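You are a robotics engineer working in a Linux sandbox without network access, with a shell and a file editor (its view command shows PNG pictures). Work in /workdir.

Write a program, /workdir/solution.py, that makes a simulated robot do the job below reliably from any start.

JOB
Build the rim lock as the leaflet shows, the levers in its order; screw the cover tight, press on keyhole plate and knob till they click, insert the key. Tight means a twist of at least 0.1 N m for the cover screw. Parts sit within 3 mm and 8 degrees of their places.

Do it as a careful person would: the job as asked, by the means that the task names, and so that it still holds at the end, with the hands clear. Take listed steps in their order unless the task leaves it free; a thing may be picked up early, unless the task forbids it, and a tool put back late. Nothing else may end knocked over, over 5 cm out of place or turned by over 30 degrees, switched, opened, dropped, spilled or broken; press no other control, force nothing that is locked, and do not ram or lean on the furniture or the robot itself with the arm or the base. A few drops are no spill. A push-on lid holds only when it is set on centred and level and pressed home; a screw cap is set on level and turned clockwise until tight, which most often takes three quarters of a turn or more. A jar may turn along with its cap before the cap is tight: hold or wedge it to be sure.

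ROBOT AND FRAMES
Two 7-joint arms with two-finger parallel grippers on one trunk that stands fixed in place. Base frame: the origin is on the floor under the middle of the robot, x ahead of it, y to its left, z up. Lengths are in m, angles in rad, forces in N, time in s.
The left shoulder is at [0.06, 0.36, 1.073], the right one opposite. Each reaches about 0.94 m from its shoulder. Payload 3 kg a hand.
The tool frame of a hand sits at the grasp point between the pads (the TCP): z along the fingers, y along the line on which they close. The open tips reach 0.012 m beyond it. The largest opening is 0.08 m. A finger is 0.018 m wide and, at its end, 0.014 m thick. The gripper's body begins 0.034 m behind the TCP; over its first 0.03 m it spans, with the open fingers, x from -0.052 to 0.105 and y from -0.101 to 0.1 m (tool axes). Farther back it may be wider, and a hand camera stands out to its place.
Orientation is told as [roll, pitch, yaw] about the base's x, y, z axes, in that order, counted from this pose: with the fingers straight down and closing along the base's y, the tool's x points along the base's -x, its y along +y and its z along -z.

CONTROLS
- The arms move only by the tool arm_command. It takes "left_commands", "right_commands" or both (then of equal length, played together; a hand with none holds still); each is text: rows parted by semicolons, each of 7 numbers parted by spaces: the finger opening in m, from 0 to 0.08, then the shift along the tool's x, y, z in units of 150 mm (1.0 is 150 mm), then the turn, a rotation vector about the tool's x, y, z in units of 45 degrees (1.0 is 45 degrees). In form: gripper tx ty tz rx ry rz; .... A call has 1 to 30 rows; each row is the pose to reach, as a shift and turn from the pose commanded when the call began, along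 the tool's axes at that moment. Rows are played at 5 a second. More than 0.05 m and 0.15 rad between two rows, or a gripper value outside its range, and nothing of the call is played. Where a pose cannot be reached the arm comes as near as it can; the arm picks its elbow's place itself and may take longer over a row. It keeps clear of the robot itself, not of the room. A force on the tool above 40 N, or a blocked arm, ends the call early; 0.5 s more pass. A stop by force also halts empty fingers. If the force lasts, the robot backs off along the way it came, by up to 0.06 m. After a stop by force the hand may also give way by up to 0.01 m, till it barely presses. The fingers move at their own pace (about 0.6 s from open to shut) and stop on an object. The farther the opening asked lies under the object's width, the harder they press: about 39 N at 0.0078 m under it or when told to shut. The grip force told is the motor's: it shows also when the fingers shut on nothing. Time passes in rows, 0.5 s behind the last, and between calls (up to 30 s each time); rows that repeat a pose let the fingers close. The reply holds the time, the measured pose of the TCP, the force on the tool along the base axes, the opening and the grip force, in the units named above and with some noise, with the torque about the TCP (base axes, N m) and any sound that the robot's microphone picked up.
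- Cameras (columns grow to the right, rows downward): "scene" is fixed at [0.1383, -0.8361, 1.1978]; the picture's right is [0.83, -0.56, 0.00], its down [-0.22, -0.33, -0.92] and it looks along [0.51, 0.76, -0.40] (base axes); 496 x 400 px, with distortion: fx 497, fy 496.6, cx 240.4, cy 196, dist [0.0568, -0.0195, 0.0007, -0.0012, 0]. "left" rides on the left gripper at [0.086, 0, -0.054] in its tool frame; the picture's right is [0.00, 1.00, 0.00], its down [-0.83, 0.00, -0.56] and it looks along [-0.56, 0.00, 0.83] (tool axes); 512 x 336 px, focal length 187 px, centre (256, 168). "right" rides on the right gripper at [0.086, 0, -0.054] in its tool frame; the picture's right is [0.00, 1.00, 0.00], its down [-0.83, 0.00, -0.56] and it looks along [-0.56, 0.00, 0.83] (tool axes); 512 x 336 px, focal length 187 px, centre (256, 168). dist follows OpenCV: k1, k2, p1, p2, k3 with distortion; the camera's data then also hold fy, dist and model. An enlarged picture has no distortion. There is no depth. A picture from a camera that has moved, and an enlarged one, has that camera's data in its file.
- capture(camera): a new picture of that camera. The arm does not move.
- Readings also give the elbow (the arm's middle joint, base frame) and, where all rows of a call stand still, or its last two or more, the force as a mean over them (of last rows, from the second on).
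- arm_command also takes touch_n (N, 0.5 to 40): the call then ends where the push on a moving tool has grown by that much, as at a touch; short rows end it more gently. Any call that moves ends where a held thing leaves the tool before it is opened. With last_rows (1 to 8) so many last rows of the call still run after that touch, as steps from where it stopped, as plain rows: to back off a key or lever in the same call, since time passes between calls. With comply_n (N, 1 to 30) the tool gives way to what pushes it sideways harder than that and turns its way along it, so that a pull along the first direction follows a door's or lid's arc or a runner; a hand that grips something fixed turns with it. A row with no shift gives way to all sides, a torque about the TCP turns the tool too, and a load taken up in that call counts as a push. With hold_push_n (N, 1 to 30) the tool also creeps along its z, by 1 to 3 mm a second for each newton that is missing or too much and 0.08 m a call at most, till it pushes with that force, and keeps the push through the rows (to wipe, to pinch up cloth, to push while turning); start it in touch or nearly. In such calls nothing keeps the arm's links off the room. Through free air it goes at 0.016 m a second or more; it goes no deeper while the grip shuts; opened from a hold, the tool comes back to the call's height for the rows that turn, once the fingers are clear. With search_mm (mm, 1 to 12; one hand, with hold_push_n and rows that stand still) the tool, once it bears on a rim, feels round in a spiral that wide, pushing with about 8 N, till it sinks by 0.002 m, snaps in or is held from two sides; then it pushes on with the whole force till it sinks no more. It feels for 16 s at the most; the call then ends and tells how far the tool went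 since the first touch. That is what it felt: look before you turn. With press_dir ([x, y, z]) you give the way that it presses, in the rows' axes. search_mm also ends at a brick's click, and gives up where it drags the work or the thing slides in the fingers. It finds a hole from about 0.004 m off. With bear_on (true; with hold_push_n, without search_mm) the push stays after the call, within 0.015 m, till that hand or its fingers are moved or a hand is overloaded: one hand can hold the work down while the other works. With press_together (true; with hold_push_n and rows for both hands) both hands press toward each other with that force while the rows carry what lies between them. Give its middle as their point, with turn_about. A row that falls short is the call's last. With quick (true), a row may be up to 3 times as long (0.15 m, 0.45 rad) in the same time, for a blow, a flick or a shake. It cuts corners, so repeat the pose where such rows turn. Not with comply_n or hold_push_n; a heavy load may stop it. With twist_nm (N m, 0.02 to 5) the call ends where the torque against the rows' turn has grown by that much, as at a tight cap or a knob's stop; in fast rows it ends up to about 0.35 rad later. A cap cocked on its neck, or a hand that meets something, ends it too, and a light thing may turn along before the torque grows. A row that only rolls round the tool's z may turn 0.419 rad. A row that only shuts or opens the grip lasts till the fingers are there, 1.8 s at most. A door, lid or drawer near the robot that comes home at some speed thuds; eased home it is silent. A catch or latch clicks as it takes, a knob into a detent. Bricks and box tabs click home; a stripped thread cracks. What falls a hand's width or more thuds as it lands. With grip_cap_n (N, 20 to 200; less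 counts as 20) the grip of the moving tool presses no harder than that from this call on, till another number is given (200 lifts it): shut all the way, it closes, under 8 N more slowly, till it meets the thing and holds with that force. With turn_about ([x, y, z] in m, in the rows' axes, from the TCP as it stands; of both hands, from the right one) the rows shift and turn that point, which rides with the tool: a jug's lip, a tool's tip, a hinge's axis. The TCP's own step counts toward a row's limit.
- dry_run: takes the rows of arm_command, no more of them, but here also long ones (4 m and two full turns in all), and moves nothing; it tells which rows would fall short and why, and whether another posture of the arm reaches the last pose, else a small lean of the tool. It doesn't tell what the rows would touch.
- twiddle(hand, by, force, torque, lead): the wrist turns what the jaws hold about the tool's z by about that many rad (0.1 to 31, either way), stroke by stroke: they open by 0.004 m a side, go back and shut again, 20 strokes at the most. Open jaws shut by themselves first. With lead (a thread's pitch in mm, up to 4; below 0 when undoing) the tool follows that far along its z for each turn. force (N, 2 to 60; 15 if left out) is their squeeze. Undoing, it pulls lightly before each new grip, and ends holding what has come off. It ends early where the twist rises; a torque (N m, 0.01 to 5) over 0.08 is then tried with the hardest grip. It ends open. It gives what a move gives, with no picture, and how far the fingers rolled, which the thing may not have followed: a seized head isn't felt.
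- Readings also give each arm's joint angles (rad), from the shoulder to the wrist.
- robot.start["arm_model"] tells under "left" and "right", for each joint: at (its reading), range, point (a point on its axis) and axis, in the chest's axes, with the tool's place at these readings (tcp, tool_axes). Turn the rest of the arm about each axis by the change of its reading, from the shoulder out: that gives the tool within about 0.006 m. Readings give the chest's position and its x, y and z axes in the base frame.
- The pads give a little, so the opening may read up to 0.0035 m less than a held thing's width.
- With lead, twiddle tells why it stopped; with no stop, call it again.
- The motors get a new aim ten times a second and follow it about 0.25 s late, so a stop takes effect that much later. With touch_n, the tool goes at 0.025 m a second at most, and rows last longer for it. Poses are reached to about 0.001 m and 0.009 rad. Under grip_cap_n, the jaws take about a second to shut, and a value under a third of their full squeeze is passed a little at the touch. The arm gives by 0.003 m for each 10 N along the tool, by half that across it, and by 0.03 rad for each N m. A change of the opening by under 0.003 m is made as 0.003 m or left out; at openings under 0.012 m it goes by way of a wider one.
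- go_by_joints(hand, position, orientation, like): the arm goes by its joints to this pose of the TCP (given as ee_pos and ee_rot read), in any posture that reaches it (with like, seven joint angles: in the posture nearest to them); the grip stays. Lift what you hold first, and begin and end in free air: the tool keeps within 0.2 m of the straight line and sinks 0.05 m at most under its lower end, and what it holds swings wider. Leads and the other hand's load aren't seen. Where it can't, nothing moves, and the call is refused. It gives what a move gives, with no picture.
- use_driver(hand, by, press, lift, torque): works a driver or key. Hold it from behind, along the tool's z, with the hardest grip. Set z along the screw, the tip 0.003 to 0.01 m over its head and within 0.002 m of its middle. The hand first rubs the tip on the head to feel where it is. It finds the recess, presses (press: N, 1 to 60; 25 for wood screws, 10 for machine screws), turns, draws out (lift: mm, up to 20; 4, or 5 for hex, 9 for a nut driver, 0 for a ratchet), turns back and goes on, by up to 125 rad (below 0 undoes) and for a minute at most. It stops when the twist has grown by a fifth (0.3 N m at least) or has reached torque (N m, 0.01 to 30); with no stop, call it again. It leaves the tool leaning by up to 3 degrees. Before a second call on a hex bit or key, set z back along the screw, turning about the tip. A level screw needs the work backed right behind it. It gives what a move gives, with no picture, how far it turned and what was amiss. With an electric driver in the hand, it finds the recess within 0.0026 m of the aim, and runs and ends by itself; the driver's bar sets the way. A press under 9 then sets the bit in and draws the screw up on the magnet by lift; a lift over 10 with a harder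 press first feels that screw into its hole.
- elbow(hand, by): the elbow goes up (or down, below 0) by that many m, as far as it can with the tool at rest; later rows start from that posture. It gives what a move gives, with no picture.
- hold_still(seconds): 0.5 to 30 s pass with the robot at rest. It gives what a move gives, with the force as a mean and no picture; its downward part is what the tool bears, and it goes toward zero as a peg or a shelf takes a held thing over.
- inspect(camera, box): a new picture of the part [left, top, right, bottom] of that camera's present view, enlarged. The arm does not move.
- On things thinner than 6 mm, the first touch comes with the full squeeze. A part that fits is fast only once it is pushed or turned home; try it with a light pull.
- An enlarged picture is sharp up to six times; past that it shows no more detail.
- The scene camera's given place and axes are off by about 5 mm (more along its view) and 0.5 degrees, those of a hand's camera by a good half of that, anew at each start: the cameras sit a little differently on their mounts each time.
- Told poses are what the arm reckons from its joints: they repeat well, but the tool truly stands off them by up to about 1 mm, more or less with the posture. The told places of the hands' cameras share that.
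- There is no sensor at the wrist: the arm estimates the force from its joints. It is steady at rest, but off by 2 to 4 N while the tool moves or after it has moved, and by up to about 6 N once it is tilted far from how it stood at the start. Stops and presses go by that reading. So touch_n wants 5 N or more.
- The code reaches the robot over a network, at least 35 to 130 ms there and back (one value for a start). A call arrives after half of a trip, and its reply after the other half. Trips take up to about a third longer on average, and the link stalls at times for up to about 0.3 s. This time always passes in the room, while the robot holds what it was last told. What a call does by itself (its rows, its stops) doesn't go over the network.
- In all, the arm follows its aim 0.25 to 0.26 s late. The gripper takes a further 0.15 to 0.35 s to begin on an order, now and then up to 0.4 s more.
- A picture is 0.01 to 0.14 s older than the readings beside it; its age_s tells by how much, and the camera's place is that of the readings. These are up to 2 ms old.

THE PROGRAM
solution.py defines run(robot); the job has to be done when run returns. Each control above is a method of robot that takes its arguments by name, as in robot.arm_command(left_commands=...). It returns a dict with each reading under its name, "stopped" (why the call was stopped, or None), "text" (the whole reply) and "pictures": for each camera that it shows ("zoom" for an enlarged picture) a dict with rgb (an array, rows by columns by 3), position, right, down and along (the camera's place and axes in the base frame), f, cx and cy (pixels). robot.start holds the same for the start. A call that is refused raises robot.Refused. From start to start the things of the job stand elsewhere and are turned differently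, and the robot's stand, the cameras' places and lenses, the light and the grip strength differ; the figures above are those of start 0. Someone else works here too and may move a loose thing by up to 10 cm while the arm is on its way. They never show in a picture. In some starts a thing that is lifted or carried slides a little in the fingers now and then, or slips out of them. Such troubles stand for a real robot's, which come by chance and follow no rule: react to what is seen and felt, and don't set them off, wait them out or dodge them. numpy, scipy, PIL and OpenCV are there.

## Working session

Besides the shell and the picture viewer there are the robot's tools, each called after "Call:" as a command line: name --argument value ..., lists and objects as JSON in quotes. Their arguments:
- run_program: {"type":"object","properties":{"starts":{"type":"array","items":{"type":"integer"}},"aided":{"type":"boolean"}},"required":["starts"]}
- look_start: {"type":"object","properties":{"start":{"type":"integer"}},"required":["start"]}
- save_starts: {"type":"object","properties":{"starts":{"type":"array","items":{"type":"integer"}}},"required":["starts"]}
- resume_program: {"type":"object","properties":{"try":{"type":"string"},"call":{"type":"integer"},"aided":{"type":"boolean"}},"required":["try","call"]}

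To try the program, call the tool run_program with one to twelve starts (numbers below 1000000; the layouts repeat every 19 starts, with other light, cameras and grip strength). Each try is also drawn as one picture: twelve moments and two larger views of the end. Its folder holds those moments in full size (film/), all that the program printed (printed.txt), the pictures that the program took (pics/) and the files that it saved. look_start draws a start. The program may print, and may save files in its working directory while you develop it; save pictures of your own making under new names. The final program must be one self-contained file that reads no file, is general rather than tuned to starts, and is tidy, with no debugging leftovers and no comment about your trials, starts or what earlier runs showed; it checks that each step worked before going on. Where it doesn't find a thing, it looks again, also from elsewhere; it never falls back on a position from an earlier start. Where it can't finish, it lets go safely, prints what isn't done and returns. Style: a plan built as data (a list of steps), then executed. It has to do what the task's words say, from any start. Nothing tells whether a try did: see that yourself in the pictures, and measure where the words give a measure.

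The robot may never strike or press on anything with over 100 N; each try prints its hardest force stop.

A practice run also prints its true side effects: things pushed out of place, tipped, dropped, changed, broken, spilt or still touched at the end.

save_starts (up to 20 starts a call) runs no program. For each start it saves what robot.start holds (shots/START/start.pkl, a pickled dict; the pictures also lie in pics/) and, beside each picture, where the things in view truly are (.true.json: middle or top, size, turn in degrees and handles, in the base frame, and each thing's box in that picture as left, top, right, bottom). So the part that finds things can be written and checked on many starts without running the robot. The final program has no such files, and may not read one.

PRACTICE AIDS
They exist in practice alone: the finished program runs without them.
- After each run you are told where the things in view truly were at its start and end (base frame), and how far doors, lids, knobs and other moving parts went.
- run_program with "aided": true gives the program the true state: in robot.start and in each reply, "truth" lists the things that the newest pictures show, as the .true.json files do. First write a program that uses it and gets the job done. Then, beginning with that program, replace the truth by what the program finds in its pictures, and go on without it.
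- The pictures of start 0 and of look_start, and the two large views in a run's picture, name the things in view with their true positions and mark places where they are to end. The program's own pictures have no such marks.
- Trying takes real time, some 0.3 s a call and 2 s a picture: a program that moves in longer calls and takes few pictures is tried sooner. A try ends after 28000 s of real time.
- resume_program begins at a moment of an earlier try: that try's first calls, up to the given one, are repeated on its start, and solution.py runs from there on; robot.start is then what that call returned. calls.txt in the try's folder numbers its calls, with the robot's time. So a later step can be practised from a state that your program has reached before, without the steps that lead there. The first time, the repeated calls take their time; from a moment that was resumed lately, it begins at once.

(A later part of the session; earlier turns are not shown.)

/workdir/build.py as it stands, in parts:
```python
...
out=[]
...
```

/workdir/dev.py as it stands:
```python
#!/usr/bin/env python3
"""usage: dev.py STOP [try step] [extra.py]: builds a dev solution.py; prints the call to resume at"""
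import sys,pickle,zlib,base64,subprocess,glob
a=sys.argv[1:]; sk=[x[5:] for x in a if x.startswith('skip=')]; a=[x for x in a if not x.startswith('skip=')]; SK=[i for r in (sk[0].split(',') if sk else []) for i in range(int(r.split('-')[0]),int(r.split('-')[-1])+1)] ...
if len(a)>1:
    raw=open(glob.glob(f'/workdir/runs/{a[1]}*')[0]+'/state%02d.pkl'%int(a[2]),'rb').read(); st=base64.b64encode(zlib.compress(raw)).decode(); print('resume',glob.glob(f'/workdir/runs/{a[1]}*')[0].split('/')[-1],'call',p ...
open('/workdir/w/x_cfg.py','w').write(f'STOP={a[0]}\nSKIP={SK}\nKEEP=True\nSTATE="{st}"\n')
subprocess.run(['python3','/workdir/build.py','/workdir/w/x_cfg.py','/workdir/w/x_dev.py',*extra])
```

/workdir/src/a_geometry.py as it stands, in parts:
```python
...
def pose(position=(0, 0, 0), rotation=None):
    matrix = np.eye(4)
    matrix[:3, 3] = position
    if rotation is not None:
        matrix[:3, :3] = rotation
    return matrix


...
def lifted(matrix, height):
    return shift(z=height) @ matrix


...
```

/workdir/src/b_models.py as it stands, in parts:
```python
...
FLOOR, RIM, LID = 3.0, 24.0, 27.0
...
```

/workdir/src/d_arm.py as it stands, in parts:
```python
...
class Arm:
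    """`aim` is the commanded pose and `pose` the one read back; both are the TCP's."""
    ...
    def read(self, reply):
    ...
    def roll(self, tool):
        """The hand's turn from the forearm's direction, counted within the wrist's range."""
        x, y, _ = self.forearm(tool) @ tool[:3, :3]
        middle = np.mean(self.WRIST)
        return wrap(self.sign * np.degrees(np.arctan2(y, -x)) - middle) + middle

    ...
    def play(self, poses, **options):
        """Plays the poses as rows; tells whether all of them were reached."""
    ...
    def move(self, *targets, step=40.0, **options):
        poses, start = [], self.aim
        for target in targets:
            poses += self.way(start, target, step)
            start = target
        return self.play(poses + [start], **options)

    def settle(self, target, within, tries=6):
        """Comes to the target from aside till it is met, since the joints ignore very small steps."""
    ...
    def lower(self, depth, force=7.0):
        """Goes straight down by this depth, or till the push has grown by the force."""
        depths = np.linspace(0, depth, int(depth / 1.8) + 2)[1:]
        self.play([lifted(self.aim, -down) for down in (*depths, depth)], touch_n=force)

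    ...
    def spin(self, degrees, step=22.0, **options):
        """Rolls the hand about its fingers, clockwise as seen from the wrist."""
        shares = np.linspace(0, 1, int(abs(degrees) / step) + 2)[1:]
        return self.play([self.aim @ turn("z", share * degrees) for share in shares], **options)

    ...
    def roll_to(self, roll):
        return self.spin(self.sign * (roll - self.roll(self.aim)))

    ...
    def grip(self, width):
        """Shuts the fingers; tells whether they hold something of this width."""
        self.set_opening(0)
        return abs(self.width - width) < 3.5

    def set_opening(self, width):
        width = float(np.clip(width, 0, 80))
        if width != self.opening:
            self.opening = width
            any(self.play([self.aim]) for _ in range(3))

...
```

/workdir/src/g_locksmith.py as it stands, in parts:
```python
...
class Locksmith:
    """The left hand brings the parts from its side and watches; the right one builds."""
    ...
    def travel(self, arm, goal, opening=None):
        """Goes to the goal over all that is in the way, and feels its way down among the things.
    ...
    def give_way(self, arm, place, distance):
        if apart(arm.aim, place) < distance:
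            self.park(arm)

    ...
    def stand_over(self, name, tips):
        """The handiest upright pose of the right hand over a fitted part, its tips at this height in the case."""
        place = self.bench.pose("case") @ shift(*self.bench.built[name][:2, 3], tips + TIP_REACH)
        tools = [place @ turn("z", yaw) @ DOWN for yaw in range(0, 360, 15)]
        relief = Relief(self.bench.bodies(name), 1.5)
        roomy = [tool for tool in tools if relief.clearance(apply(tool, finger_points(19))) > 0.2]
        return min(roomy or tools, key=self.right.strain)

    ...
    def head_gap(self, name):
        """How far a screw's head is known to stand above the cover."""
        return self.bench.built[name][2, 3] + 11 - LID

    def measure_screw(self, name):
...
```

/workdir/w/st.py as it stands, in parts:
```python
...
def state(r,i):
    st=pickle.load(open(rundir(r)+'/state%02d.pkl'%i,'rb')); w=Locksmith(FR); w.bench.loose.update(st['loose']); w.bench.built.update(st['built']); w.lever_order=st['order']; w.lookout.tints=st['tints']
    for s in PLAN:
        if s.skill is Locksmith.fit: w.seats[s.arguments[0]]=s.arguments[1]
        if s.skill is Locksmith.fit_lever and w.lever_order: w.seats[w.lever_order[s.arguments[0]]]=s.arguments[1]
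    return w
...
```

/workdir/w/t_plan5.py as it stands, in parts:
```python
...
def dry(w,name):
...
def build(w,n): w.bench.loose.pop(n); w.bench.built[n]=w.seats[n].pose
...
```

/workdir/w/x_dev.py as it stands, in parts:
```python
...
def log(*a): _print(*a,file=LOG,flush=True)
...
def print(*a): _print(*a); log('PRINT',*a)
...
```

```bash
cd /workdir; cat src/b_models.py
```

```text
from a_geometry import *

# ----------------------------------------------------------------------------
# The hand
# ----------------------------------------------------------------------------

DOWN = pose(rotation=np.diag([-1.0, 1.0, -1.0]))
MOUNT = shift(86.1, 0, -53.6) @ turn("y", -34.21) @ turn("z", 90)
TIP_REACH, TIP_HALF, TIP_RADIUS = 12.2, 8.8, 4.45


def make_finger():
    """A finger in the tool's axes; y counts outward from its pad, which has crossed grooves."""
    def slab(outline, y, side):
        return np.c_[side * outline[:, 0], np.full(len(outline), y), outline[:, 1]]

    def tip(x, z):
        corner = arc(TIP_HALF - TIP_RADIUS, TIP_REACH - TIP_RADIUS, TIP_RADIUS, 0, 90, 5)
        return np.vstack([[(x, z), (TIP_HALF, z)], corner, [(x, TIP_REACH)]])

    solids = []
    for side in (-1, 1):
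        solids.append(np.vstack([slab(tip(2.16, 5.68), 0.06, side), slab(tip(0, 3.52), 1.6, side)]))
        solids.append(np.vstack([slab(rectangle(2.16, TIP_HALF, -5.33, 1.36), 0.06, side),
                                 slab(rectangle(0, TIP_HALF, -5.33, 3.52), 1.6, side)]))
    for z, depths in ((-5.33, (1.6, 9.65)), (-5.82, (9.65, 14.45))):
        solids.append(np.vstack([slab(tip(0, z), y, side) for y in depths for side in (-1, 1)]))
    solids.append(np.vstack([at_height(rectangle(-9.06, 9.06, 8.16, 15.62), -5.82),
                             at_height(rectangle(-10.46, 10.46, 18.52, 26.4), -24)]))
    return Shape(solids)


def make_palm():
    """The gripper's body with the box on its back, the camera on its stalk, and the wrist."""
    def across(outline, half):
        return np.array([(x, y, z) for x, z in outline for y in (-half, half)], float)

    body = [box(-18, 18, -95, 95, -40, -34), box(-21, 21, -101, 101, -60, -40), box(-32, 32, -104, 104, -105, -90)]
    return Shape([np.vstack(body), box(-52, -20, -17, 17, -86, -44), lathe(0, 0, [(50, -150), (50, -100)]),
                  across([(92, -45), (73, -59), (92, -84), (111, -70)], 14),
                  across([(80, -62), (85, -75), (30, -105), (25, -92)], 8)], spacing=2.0)


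FINGER = make_finger()
PALM = make_palm()
FINGER_SKIN = Shape([box(-TIP_HALF, TIP_HALF, 0, 14.45, -5.8, TIP_REACH), FINGER.volumes[-1]]).skin(1.6)
PALM_SKIN = PALM.skin(4.0)


def fingers_at(tool, width):
    return [(FINGER, tool @ turn("z", side) @ shift(y=width / 2)) for side in (0, 180)]


@lru_cache(maxsize=64)
def finger_points(width):
    return np.vstack([apply(place, FINGER_SKIN) for _, place in fingers_at(np.eye(4), width)])


# ----------------------------------------------------------------------------
# The lock's parts and what they lie on; each has its origin in its underside
# ----------------------------------------------------------------------------

TABLE = 740.0
FLOOR, RIM, LID = 3.0, 24.0, 27.0
PIVOT, HUB, KEYWAY = (-22, -14), (-50, 38), (10, -38)
SCREW_POSTS = ((52, -41), (-62, -40))


def pin(x, y, radius, z0, z1, taper=1.8):
    return lathe(x, y, [(radius, z0), (radius, z1 - taper), (radius - taper / 2.1, z1)], 16)


def keyhole(x, y):
    return np.vstack([arc(x, y, 3.55, -55, 235, 16), [(x - 2.05, y - 13), (x + 2.05, y - 13)]])


def make_case():
    walls = [(-78, -75, -56, 56), (-75, 75, -56, -53), (-75, 21.4, 53, 56), (30.6, 75, 53, 56),
             (75, 78, -56, -26.6), (75, 78, -1.4, 11.4), (75, 78, 32.6, 56)]
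    solids = [box(-78, 78, -56, 56, 0, FLOOR), box(21.4, 30.6, 53, 56, FLOOR, 8),
              box(-45, -42, 16, 28, FLOOR, 10)]
    solids += [box(*wall, FLOOR, RIM) for wall in walls]
    solids += [pin(*at, 2.8, FLOOR, 30, 2.0) for at in (PIVOT, (62, 44))]
    solids += [pin(14, y, 2, FLOOR, 12) for y in (15.5, 28.5)]
    solids += [pin(*arc(*HUB, 11.4, angle, angle, 1)[0], 2, FLOOR, 9) for angle in (45, 135, 215, 325)]
    solids += [lathe(*at, [(6.5, FLOOR), (6.5, RIM)]) for at in SCREW_POSTS]
    solids += [box(x - 1.4, x + 1.4, y - 1.2, y + 1.2, FLOOR, 8)
               for x in (-39.5, -17.5) for y in (16.25, 27.75)]
    holes = [(arc(*at, 2.5), RIM) for at in SCREW_POSTS] + [(arc(*KEYWAY, 3.5), FLOOR)]
    return Shape(solids, [loop(at_height(*hole)) for hole in holes], spacing=1.5)


def make_follower():
    return Shape([lathe(0, 0, [(9, 0), (9, 20)]), box(-4, 4, -20, -7, 0, 8), pin(0, -16, 2, 8, 17)],
                 opening(rectangle(-4.3, 4.3, -4.3, 4.3), 0, 20))


def make_latch():
    head = [(50, -10), (80, -10), (89, 7), (89, 10), (50, 10)]
    return Shape([box(-14, 50, -4, 4, 0, 8), prism(head, 0, 19), box(69.6, 74.4, 10, 14.8, 0, 19),
                  pin(-8, 0, 2, 8, 17)])


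def make_snib():
    return Shape([box(-8, 8, -10, -2, 0, 19.8), box(-4.2, 4.2, -2, 2, 6, 19.8),
                  soft_box(-8.2, 8.2, 2, 10, 0, 20, 1.8)])


def make_spring():
    """The coil as a tube along x."""
    lying = shift(z=4) @ turn("y", 90)
    rims = [(apply(lying, rim), apply(turn("y", 90), facing)) for rim, facing in opening(arc(0, 0, 2.95), -13, 13)]
    return Shape([apply(lying, lathe(0, 0, [(3.9, -13), (3.9, 13)]))], rims, spacing=0.7)


def make_bolt():
    return Shape([box(-42, 48, -9, 9, 0, 3), box(48, 78, -12, 12, 0, 20), pin(14, 0, 2.15, 3, 20)],
                 opening(rectangle(-38, -18.9, -3.1, 3.1), 0, 3))


def make_link():
    return Shape([prism(np.vstack([arc(21, 0, 6, -90, 90, 9), arc(-21, 0, 6, 90, 270, 9)]), 0, 4)],
                 opening(arc(21, 0, 2.5, count=16), 0, 4) + opening(arc(-21, 0, 2.5, count=16), 0, 4))


def make_lever():
    heel = np.vstack([arc(0, 0, 8, 108, 252, 9), [(14, -13), (25, -13), (25, 13), (14, 13)]])
    toe = [(39, -13), (52, -13), (62, -8.5), (62, 9), (57, 13), (39, 13)]
    holes = (arc(0, 0, 3.1, count=16), rectangle(33.3, 38.7, -3.1, 3.1), rectangle(47.1, 53, -3.1, 3.1))
    return Shape([prism(heel, 0, 3), box(25, 39, -10, 13, 0, 3), prism(toe, 0, 3)],
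                 [rim for hole in holes for rim in opening(hole, 0, 3)]
                 + [loop(at_height([(6, -9.7), (6, 9.7)], 3)), loop(at_height([(25, -13), (25, 13)], 3))])


def make_cover():
    holes = [arc(*at, 3.3) for at in (PIVOT, (62, 44), *SCREW_POSTS)] + [arc(*HUB, 6.55), keyhole(*KEYWAY)]
    return Shape([prism(rounded(-78, 78, -56, 56, 1.5, 3), 0, 3), soft_box(-14, 34, -3.4, 10.1, 1, 13.4, 2)]
                 + [pin(KEYWAY[0] + x, KEYWAY[1], 1.5, 3, 6.5, 1.2) for x in (-9, 9)],
                 [rim for hole in holes for rim in opening(hole, 0, 3)], spacing=1.5)


def make_screw():
    return Shape([lathe(0, 0, [(1.5, 0), (2.95, 1.5), (2.95, 11)]), lathe(0, 0, [(5.5, 11), (5.5, 13.7), (4.38, 15)])],
                 [loop(at_height(arc(0, 0, 3.1), 15))], spacing=0.7)


def make_plate():
    holes = (keyhole(0, 0), arc(-9, 0, 1.95, count=12), arc(9, 0, 1.95, count=12))
    return Shape([prism(rounded(-14, 14, -17, 11, 8), 0, 6)],
                 [rim for hole in holes for rim in opening(hole, 0, 6)])


def make_rose():
    return Shape([lathe(0, 0, [(17, 0), (17, 6.2), (14.5, 8.2), (10, 9)], 32)], opening(arc(0, 0, 6.15), 0, 9))


def make_key():
    def standing(outline, x):
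        return np.c_[np.full(len(outline), x), outline]

    bow = np.vstack([standing(arc(0, 63, 13), x) for x in (-2.25, 2.25)])
    return Shape([lathe(0, 0, [(2.85, 0), (2.85, 52)], 16), bow, box(-1.5, 1.5, -11.7, -2, 5, 19.8)],
                 [loop(standing(arc(0, 64, 7), 2.25 * side), (side, 0.0, 0.0)) for side in (-1, 1)])


def make_knob():
    angles = np.radians([-70, -55, -40, -27, -13, 0, 13, 27, 40, 55, 70, 85])
    radii = 23 * np.cos(angles) ** np.where(angles > 0, 0.8, 0.93)
    heights = 29.65 + np.where(angles > 0, 14.3, 13.5) * np.sin(angles)
    return Shape([lathe(0, 0, [(9.45, 0), (9.45, 18)]), lathe(0, 0, [(9.4, 14), (12.5, 18)]),
                  lathe(0, 0, zip(radii, heights), 32)], spacing=1.5)


def make_rack():
    solids = [box(-55, 55, -218.5, 71, 0, 8), box(-50, 50, -140, -104, 8, 30), box(-50, 50, -194, -170, 8, 20)]
    cradle = [box(x - 28, x - 24, y + 42.4, y + 45.6, 8, 20) for x in (-10, 10) for y in (-6.1, 6.1)]
    props = [box(-23, -17, -9, 9, 8, 15.5), box(17, 23, -9, 9, 8, 15.5), box(16, 52, -68, -40, 8, 15.5),
             box(-34, -26, -58, -50, 8, 20)]
    return Shape(solids, blanks=cradle + props, spacing=2.0)


def make_tray():
    rails = [box(x - 2, x + 2, -76, 76, 8, 15.5) for x in (-76, -28, 28, 76)]
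    return Shape([box(-102, 102, -85, 85, 0, 8)], blanks=rails, spacing=2.0)


def make_screwdriver():
    def round_bar(profile):
        return apply(shift(-90, 0, 14.5) @ turn("y", 90), lathe(0, 0, profile, 16))

    return Shape([round_bar([(7, 1), (13, 5), (16.5, 14), (16.5, 58), (12, 85)]),
                  round_bar([(12, 85), (13, 98), (10, 105), (5, 107)]),
                  round_bar([(2.8, 107), (2.8, 194), (1, 198)])], spacing=2.0)


LEANING = turn("y", 30) @ turn("z", -90) @ turn("x", 90)
LEVER_ICONS = ((120, 257, 0), (187, 257, 0), (-147.7, 169.3, 0), (-80.7, 169.3, 0), (-13.7, 169.3, 0))


def make_leaflet():
    """The sheet as it leans; LEANING maps its face (x to the right, y upward) to its foot."""
    strips = [apply(LEANING, box(-210, 210, y, y + 9, -4, -0.2)) for y in range(-4, 297, 9)]
    frames = [rectangle(-210, 210, -4.5, 297), rectangle(-201, 201, 3.7, 265.7), rectangle(-201, 201, 90.5, 178.5),
              rectangle(-134, 134, 90.5, 265.7), rectangle(-67, 67, 3.7, 265.7)]
    lines = [loop(apply(LEANING, at_height(frame, 0)), LEANING[:3, 2]) for frame in frames]
    return Shape(lines=lines, blanks=strips, spacing=3.0)


def up_to(degrees):
    return range(-degrees, degrees + 1, 3)


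@dataclass
class Grip:
    """Where the pads go on a part that lies in the pose `rest`.

    They close along the direction `across` (degrees), reach down to the height `tips` and are
    centred on (x, y) at the height `level`; the hand takes one of the `leans`.
    On a thin part they `sink` so much deeper, unless they meet what it lies on.
    """
    x: float
    y: float
    across: float
    width: float
    tips: float
    level: float
    leans: tuple = up_to(21)
    round: bool = False
    sink: float = 0.0
    rest: np.ndarray = field(default_factory=pose)

    def tool(self, flip, lean):
        """The tool's pose in the part's frame; it leans about the closing direction, camera up."""
        angle, depth = np.radians(max(abs(lean), 1e-6)), self.level - self.tips
        chord = min(2 * TIP_HALF / np.cos(angle), 2 * depth / np.sin(2 * angle))
        side = 1 if lean >= 0 else -1
        corner = side * (chord / 2 - depth * np.tan(angle))
        return (inverse(self.rest) @ flat(self.x, self.y, self.tips, self.across - 90 + flip) @ DOWN
                @ shift(x=-corner) @ turn("y", lean) @ shift(side * TIP_HALF, 0, -TIP_REACH))

    def toppled(self, rest):
        """The like grips on the part as it lies in another pose."""
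        change = rest @ inverse(self.rest)
        closing = (change @ turn("z", self.across))[:3, 0]
        if self.round and tilt_of(rest) < 160:
            closing = unit(np.cross(rest[:3, 2], (0, 0, 1)))
        if abs(closing[2]) > 0.3:
            return []
        across, grips = np.degrees(np.arctan2(closing[1], closing[0])), []
        for rise in (0, 2, 4):
            x, y, level = apply(change, (self.x, self.y, self.level + rise))
            grips += [Grip(x, y, across, self.width, tips, level, range(-42, 13, 3), self.round, rest=rest)
                      for tips in sorted({max(level - depth, 0.6) for depth in (9, 7, 5)})]
        return grips


@dataclass
class Kind:
    """A kind of thing, carried by its `grips` or else by its `spares`, and slid by its `handles`.

    It looks alike every `period` degrees of yaw (0: at any yaw). It may topple onto its `sides`,
    given as (tilt, spin); from a tilt of `tips_back` it falls onto its base, if it `stands` at all.
    A `vague` shape lets false poses score that much more than the true one.
    """
    shape: Shape
    period: float = 360.0
    grips: tuple = ()
    handles: tuple = ()
    sides: tuple = ()
    spares: tuple = ()
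    shows_yaw: bool = True
    stands: bool = True
    tips_back: float = 25.0
    vague: float = 0.0

    def height(self):
        return self.shape.corners[:, 2].max()

    def grounded(self, place):
        return lifted(place, -self.shape.bottom(place))

    def rests(self):
        """The poses in which it may lie on the plane z = 0, the upright one first."""
        return [pose(), *(self.grounded(turn("x", tilt) @ turn("z", spin)) for tilt, spin in self.sides)]

    def righted(self, place):
        """The nearest pose on the plane z = 0 from which the toppled thing falls onto its base."""
        axis = unit(np.cross(place[2, :3], (0, 0, 1)))
        return self.grounded(from_vector(np.r_[0, 0, 0, np.radians(self.tips_back) * axis]))

    def grips_at(self, place, spare=False):
        """The grips, or the spares, on the thing as it lies in this pose."""
        grips = self.spares if spare else self.grips
        if not is_toppled(place):
            return [grip for grip in grips if not is_toppled(grip.rest)]
        return [side for grip in grips for side in grip.toppled(self.grounded(place))]

    def alike(self, place):
        """The poses that are the same as this one."""
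        return [place @ turn("z", yaw) for yaw in np.arange(0, 360, 360 if is_toppled(place) else self.period or 15)]

    def nearest(self, place, other):
        """Of the poses that are the same as this one, the one that is turned most like the other."""
        angle = yaw_of(inverse(place) @ other)
        return place @ turn("z", self.period * round(angle / self.period) if self.period else angle)


def round_pin(x, width, tips, level):
    return tuple(Grip(x, 0, across, width, tips, level, up_to(33), round=True) for across in range(0, 180, 15))


def end_to_end(x, height):
    """A grip on the top and the underside of a part that lies on its side."""
    return Grip(x, -height / 2, 90, height, -7, 0, rest=turn("x", 90))


LEVER_COLOURS = ("red", "yellow", "green", "blue", "white")
LEVER = Kind(make_lever(), 360, (Grip(20, 0, 90, 26, 0.6, 3, up_to(6), sink=1.8),),
             spares=(Grip(46, 0, 90, 26, 0.6, 3, up_to(6), sink=1.8), Grip(27, 0, 0, 70, 0.6, 3, up_to(6), sink=1.8)))
SCREW = Kind(make_screw(), 0, (Grip(0, 0, 0, 11, 11.4, 14, up_to(9), round=True, sink=1.5),),
             sides=((75, 0), (180, 0)), shows_yaw=False, stands=False)
KINDS = {
    "case": Kind(make_case(), handles=tuple(Grip(x, -54.5, 90, 3, 12, 20) for x in (12, -8, -28))),
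    "follower": Kind(make_follower(), 360, (Grip(0, 0, 0, 18, 9, 16, round=True),),
                     sides=((90, 75), (90, -75), (180, 0)),
                     spares=(*(Grip(0, 0, across, 18, 9, 16, round=True) for across in (45, 90, 135)),
                             end_to_end(0, 20))),
    "latch": Kind(make_latch(), 360, (Grip(69.5, 3.5, 0, 39, 9, 16),),
                  (Grip(69.5, 0, 0, 39, 8.7, 16, up_to(33)), *round_pin(-8, 4, 8.7, 16)), ((90, 0), (90, 172.6)),
                  (Grip(59, 0, 90, 20, 5, 12), Grip(40, 0, 90, 8, 0.6, 6), end_to_end(62, 19))),
    "snib": Kind(make_snib(), 360, (Grip(0, 0, 90, 20, 10, 16), Grip(0, -11, 0, 16, 10, 16)),
                 sides=((90, 0), (90, 90), (90, 180), (90, 270)), spares=(Grip(0, 0, 0, 16.4, 10, 16),)),
    "spring": Kind(make_spring(), 180, (Grip(0, 0, 90, 8, 1.5, 5.3, (-18, 18)),), vague=0.1),
    "bolt": Kind(make_bolt(), 360, (Grip(63, 0, 0, 30, 6, 15),), round_pin(14, 4.3, 4.5, 15), ((90, 0), (90, 180)),
                 (Grip(58, 0, 90, 24, 6, 13), Grip(14, 0, 90, 4.3, 7, 14), end_to_end(58, 20))),
    "link": Kind(make_link(), 180, (Grip(0, 0, 90, 12, -1.5, 3, up_to(9)),
                                    Grip(0, 0, 90, 12, 0.6, 4, up_to(9), sink=1.5))),
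    **{f"{colour} lever": LEVER for colour in LEVER_COLOURS},
    "cover": Kind(make_cover(), 360, (Grip(0, 3.35, 90, 13.5, 4, 10), Grip(10, 3.35, 0, 48, 4, 10))),
    "first screw": SCREW,
    "second screw": SCREW,
    "spindle": Kind(Shape([soft_box(-4, 4, -4, 4, 0, 50, 0.6)]), 90, (Grip(0, 0, 0, 8, 36, 43),),
                    sides=((90, 0),), stands=False),
    "keyhole plate": Kind(make_plate(), 360, (Grip(0, 0, 0, 28, 1.2, 5, up_to(12)),
                                              Grip(0, -3, 90, 28, 1.2, 5, up_to(12)))),
    "rose": Kind(make_rose(), 0, (Grip(0, 0, 0, 34, 0.8, 5, up_to(12), round=True),), shows_yaw=False),
    "key": Kind(make_key(), 360, (Grip(0, 0, 0, 4.5, 54, 63),), sides=((90, 90), (90, 270)),
                spares=(Grip(0, 0, 90, 26, 54, 62),), stands=False),
    "knob": Kind(make_knob(), 90, (Grip(0, 0, 0, 46, 21.3, 30, round=True),), sides=((64, 0), (180, 0)),
                 shows_yaw=False, tips_back=0),
    "rack": Kind(make_rack(), handles=(Grip(0, -182, 90, 24, 11, 17),)),
    "tray": Kind(make_tray(), 180),
    "mat": Kind(Shape([box(-104, 104, -81, 81, 0, 3)], spacing=2.0), 180),
    "screwdriver": Kind(make_screwdriver()),
    "leaflet": Kind(make_leaflet()),
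}
CLOSED_CASE = Kind(Shape.joined([(KINDS["case"].shape, shift()), (KINDS["cover"].shape, shift(z=RIM))], 2.0))

RACK_PLACES = {
    "knob": flat(-30, -54, 8), "link": flat(0, 0, 16), "keyhole plate": flat(34, -50.8, 16),
    "snib": flat(30, 44.2, 8), "spring": flat(-26, 44, 15), "spindle": flat(-36.4, -122, 8),
    "key": flat(36, -117.8, 8) @ turn("x", 3),
    "first screw": flat(36, -182, 9), "second screw": flat(-36, -182, 9),
}
```

```bash
cd /workdir; python3 dev.py 99; cd w; cat t_plan5.py | head -60; ls ../runs | tail -30; (time python3 t_plan5.py all 032_start46) 2>&1 | tail -40
```

```text
2263 lines
from st import *
import time
def dry(w,name):
    out=[]; b=w.bench; t0=time.process_time()
    def take(arm,name,choose):
        g=choose()
        if g is None: raise Setback('none')
        w.grasp=g; out.append('%s%.0f%s'%(arm.side[0],tilt_of(g.source@g.tool@DOWN),'' if any(g.grip is x for x in KINDS[name].grips) else '*%.0f'%g.grip.width))
    def lay(place,gap): b.loose[name]=place; out[-1]+='>%.0f'%tilt_of(place)
    def slide(arm,name,d):
        g=Planner(b,name).slide(arm,d)
        if g is None: raise Setback('noslide')
        b.put(name,g.target); out.append('S')
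    w.take,w.lay_down,w.slide=take,lay,slide; w.park=lambda a:None
    try: w.fetch(name); out[-1]+='/%.0f'%tilt_of(w.grasp.target@w.grasp.tool@DOWN)
    except Setback as e: out.append('FAIL')
    return ','.join(out)+('(%.0fs)'%(time.process_time()-t0) if time.process_time()-t0>6 else '')
def names(w):
    return [s.arguments[0] if s.skill is Locksmith.fit else w.lever_order[s.arguments[0]] for s in PLAN if s.skill in(Locksmith.fit,Locksmith.fit_lever)]
def build(w,n): w.bench.loose.pop(n); w.bench.built[n]=w.seats[n].pose
if __name__=='__main__':
  if sys.argv[1]=='all':
    for d in sys.argv[2:]:
        w=state(d,4); res=[]
        for n in names(w): res.append(n[:4]+':'+dry(w,n)); build(w,n)
        print(d,' '.join(res),flush=True)
  else:
    rng=np.random.default_rng(1); runs=['031_start%d'%i for i in range(24,36)]
    for name in sys.argv[2:]:
        for rest,side in zip(KINDS[name].rests(),[0,*KINDS[name].sides]):
            if side and side[0]==180: continue
            res=[]
            for k in range(int(sys.argv[1])):
                w=state(runs[rng.integers(12)],4)
                for n in names(w):
                    if n==name: break
                    build(w,n)
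                G=Relief(w.bench.bodies(name),0.5); sh=KINDS[name].shape
                while True:
                    p=flat(rng.uniform(620,800),rng.uniform(-250,200) if name in('latch','bolt','follower','rose') or 'lever' in name else rng.uniform(-300,0),TABLE,rng.uniform(0,360))@shift(*-apply(rest,sh.middle)[:2])@rest
                    c=G.clearance(apply(p,sh.points))
                    if c>-0.1: break
                    if c>-3.1 and G.clearance(apply(p,sh.points)[:,None]).max()<-2.9+apply(p,sh.points)[:,2].max()-TABLE+.2: p=lifted(p,-c); break
                w.bench.loose[name]=p; im=top(w.bench,label=name); res.append(dry(w,name)); "FAIL" in res[-1] and cv2.imwrite("/tmp/f_%s_%d_%d.png"%(name[:4],side and side[1],k),im)
            print(name,side,' | '.join(res),flush=True)
030_start22
030_start23
031_start24
031_start25
031_start26
031_start27
031_start28
031_start29
031_start30
031_start31
031_start32
031_start33
031_start34
031_start35
032_start36
032_start37
032_start38
032_start39
032_start40
032_start41
032_start42
032_start43
032_start44
032_start45
032_start46
032_start47
033_start36
033_start38
033_start43
033_start47
032_start46 foll:l0>0,r3/3 latc:l15>0,r0/0 snib:r0/0 spri:r18/18 bolt:S,l3>0,r0/0 link:r0/0 red :r0/0 yell:l0>0,r0/0 gree:r0/0 blue:l0>0,r3/3 whit:l0>0,r0/0 cove:r0/0 firs:r0/0 seco:r0/0 spin:r3/3 keyh:r0/0 rose:l0>0,r3/3 key:r3/0 knob:r3/3

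real	0m5.640s
user	0m5.606s
sys	0m0.425s
```

```bash
cd /workdir/w; cat st.py; cat > t_46b.py <<'E'
from t_plan5 import *
w=state('032_start46',10)
print(w.lever_order)
for n in w.lever_order:
    print(n,dry(w,n)); build(w,n)
E
python3 t_46b.py; (time python3 t_plan5.py all 032_start3{6,7,8,9} 032_start4{0,1,2,3,4,5,7}) 2>&1 | tail -20
```

```text
from dev import *
class FR: start={f'{s}_{k}':v for s in('left','right') for k,v in dict(ee_rot=[0,0,0],ee_pos=[.6,0,1],gripper_width=.08,wrist_force=[0,0,0]).items()}; Refused=RuntimeError
def state(r,i):
    st=pickle.load(open(rundir(r)+'/state%02d.pkl'%i,'rb')); w=Locksmith(FR); w.bench.loose.update(st['loose']); w.bench.built.update(st['built']); w.lever_order=st['order']; w.lookout.tints=st['tints']
    for s in PLAN:
        if s.skill is Locksmith.fit: w.seats[s.arguments[0]]=s.arguments[1]
        if s.skill is Locksmith.fit_lever and w.lever_order: w.seats[w.lever_order[s.arguments[0]]]=s.arguments[1]
    return w
def top(b,k=0.75,extra=(),label=''):
    r=Relief(b.bodies()+list(extra),0.0); h=r.heights[int(80/r.cell):int(530/r.cell),int(170/r.cell):int(1200/r.cell)]*r.STEP
    im=cv2.applyColorMap(np.clip(np.sqrt(h)*28,0,255).astype(np.uint8),cv2.COLORMAP_TURBO)[::-1,::-1]
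    im=cv2.resize(im,None,fx=k*r.cell,fy=k*r.cell,interpolation=cv2.INTER_AREA); cv2.putText(im,label,(4,16),0,.55,(255,255,255),1); return im
if __name__=='__main__':
    T=[top(state(a.split(':')[0],int(a.split(':')[1])).bench,label=a) for a in sys.argv[1:]]
    show(pad([pad(T[i:i+2],1) for i in range(0,len(T),2)],0),1560)
['red lever', 'yellow lever', 'green lever', 'blue lever', 'white lever']
red lever r0/0
yellow lever l0>0,r0/0
green lever r0/0
blue lever l0>0,r3/3
white lever l0>0,r0/0
032_start36 foll:l0>0,r0/0 latc:l3>0,r0/0 snib:r0/0 spri:r18/18 bolt:l9*4>0,r0/0 link:r0/0 red :r0/0 yell:l0>0,r0/0 gree:r0/0 blue:l0>0,r3/3 whit:l0>0,r0/0 cove:r0/0 firs:r3/3 seco:r0/0 spin:r0/0 keyh:r0/0 rose:r0/0 key:r3/0 knob:r0/0
032_start37 foll:l0>0,r6/6 latc:S,l6>0,r0/0 snib:r0/0 spri:r18/18 bolt:l21>0,r0/0 link:r0/0 red :l0>0,r0/0 yell:l0>0,r0/0 gree:r0/0 blue:l0>0,r0/0 whit:l0>0,r0/0 cove:r0/0 firs:r0/0 seco:r0/0 spin:r3/3 keyh:r0/0 rose:l0>0,r3/3 key:r3/0 knob:r3/3
032_start38 foll:l0>0,r0/0 latc:l0>0,r0/0 snib:r0/0 spri:r18/18 bolt:l15>0,r0/0 link:r0/0 red :l0>0,r0/0 yell:l0>0,r0/0 gree:r0/0 blue:l0>0,r3/3 whit:l0>0,r0/0 cove:r0/0 firs:r0/0 seco:r0/0 spin:r0/0 keyh:r0/0 rose:l0>0,r0/0 key:r3/0 knob:r0/0
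032_start39 foll:l0>0,r6/6 latc:l0>0,r0/0 snib:r0/0 spri:r18/18 bolt:S,l0>0,r0/0 link:r0/0 red :l0>0,r0/0 yell:l0>0,r0/0 gree:r0/0 blue:l0>0,r3/3 whit:l0>0,r0/0 cove:r0/0 firs:r0/0 seco:r0/0 spin:r3/3 keyh:r0/0 rose:l0>0,r3/3 key:r3/0 knob:r3/3
032_start40 foll:l0>0,r0/0 latc:S,l6>0,r0/0 snib:r0/0 spri:r18/18 bolt:l9>0,r0/0 link:r0/0 red :r3/3 yell:l0>0,r0/0 gree:r0/0 blue:l0>0,r0/0 whit:l0>0,r0/0 cove:r0/0 firs:r0/0 seco:r0/0 spin:r0/0 keyh:r0/0 rose:l0>0,r0/0 key:r3/0 knob:r0/0
032_start41 foll:l0>0,r3/3 latc:l0>0,r0/0 snib:r0/0 spri:r18/18 bolt:S,l6>0,r0/0 link:r0/0 red :l0>0,r0/0 yell:l0>0,r0/0 gree:r0/0 blue:l0>0,r3/3 whit:l0>0,r0/0 cove:r0/0 firs:r0/0 seco:r0/0 spin:r3/3 keyh:r0/0 rose:l0>0,r3/3 key:r3/0 knob:r3/3
032_start42 foll:l0>0,r6/6 latc:l0>0,r0/0 snib:r9/9 spri:r18/18 bolt:l21>0,r0/0 link:r0/0 red :l0>0,r0/0 yell:l0>0,r0/0 gree:r0/0 blue:l0>0,r3/3 whit:l0>0,r0/0 cove:r0/0 firs:r3/3 seco:r0/0 spin:r6/6 keyh:r0/0 rose:l0>0,r6/6 key:r3/0 knob:r6/6
032_start43 foll:l0>0,r6/6 latc:l0>0,r0/0 snib:r0/0 spri:r18/18 bolt:S,l0>0,r0/0 link:r0/0 red :l0>0,r0/0 yell:l0>0,r0/0 gree:r0/0 blue:l0>0,r3/3 whit:l0>0,r0/0 cove:r0/0 firs:r0/0 seco:r0/0 spin:r3/3 keyh:r0/0 rose:l0>0,r3/3 key:r3/0 knob:r3/3
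032_start44 foll:l0>0,r6/6 latc:l21>0,r0/0 snib:r0/0 spri:r18/18 bolt:l6>0,r0/0 link:r0/0 red :l0>0,r0/0 yell:l0>0,r0/0 gree:r0/0 blue:l0>0,r3/3 whit:l0>0,r0/0 cove:r0/0 firs:r0/0 seco:r0/0 spin:r6/6 keyh:r0/0 rose:l0>0,r6/6 key:r3/0 knob:r6/6
032_start45 foll:l3>0,r0/0 latc:l3>0,r0/0 snib:r0/0 spri:r18/18 bolt:l3>0,r0/0 link:r0/0 red :r0/0 yell:l0>0,r0/0 gree:r0/0 blue:l0>0,r3/3 whit:l0>0,r0/0 cove:r0/0 firs:r0/0 seco:r0/0 spin:r0/0 keyh:r0/0 rose:l0>0,r0/0 key:r3/0 knob:r0/0
032_start47 foll:l0>0,r3/3 latc:S,l0>0,r0/0 snib:r0/0 spri:r18/18 bolt:S,l6>0,r0/0 link:r0/0 red :l0>0,r0/0 yell:l0>0,r0/0 gree:r0/0 blue:l0>0,r3/3 whit:l0>0,r0/0 cove:r0/0 firs:r0/0 seco:r0/0 spin:r0/0 keyh:r0/0 rose:l0>0,r3/3 key:r3/0 knob:r0/0

real	0m56.632s
user	0m54.059s
sys	0m2.964s
```

```bash
cd /workdir; cat > w/x_slip.py <<'E'
_turn=Locksmith.turn_screw; DONE=set()
def turn_screw(w,name):
    arm=w.right
    if name=='first screw' and name not in DONE:
        DONE.add(name)
        tool=w.stand_over(name,LID); w.give_way(w.left,tool,350)
        w.travel(arm,lifted(tool,14),19); arm.lower(17,5)
        cover=arm.pose[2,3]-tool[2,3]; log('COVER',cover)
        if cover<2.5:
            arm.settle(lifted(tool,cover+1.0),0.4,3); start=arm.roll(arm.aim)
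            for k in range(2):
                arm.roll_to(47+120); log('ROLL',arm.roll(arm.aim)); arm.grip(11); arm.spin(240); arm.set_opening(19)
            arm.roll_to(start)
            arm.settle(lifted(tool,cover+4.2),0.4,3); arm.grip(11)
            a=arm.aim; f0=arm.push; z0=arm.pose[2,3]; rows=[]
            for k in range(1,14):
                c=lifted(a,-1.2*k); ok=arm.play([c,c]); rows.append((round(arm.pose[2,3]-z0,1),round(arm.push-f0)))
                if not ok or arm.pose[2,3]-z0<-3.6 or arm.push-f0>33: break
            o=w.robot.hold_still(seconds=2); arm.read(o)
            log('SLIP',round(arm.width,1),o['right_grasp_force'],rows,'rest',round(arm.pose[2,3]-z0,1),round(arm.push-f0))
            arm.play(2*[pose(arm.pose[:3,3],a[:3,:3])]); arm.set_opening(19)
            arm.move(lifted(arm.aim,30),step=8)
            w.measure_screw(name); log('GAP',w.head_gap(name))
    return _turn(w,name)
Locksmith.turn_screw=turn_screw
_res=Arm.resists
def resists(arm,twist):
    r=_res(arm,twist); log('RESISTS',r)
    if 'psy' not in DONE:
        DONE.add('psy'); out={}
        for rep in range(3):
            for tw in (0.1,0.14,0.18,0.22,0.28):
                arm.set_opening(19); arm.roll_to(70)
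                a=not arm.spin(20,5.5,twist_nm=tw) and 'torque grew' in arm.text
                arm.set_opening(0)
                b=not arm.spin(20,5.5,twist_nm=tw) and 'torque grew' in arm.text
                out.setdefault(tw,[]).append((int(a),int(b)))
        log('PSY',{k:tuple(np.sum(v,0)) for k,v in out.items()})
    return r
Arm.resists=resists
E
python3 dev.py 99 skip=5-14 w/x_slip.py
```

```text
2303 lines
```

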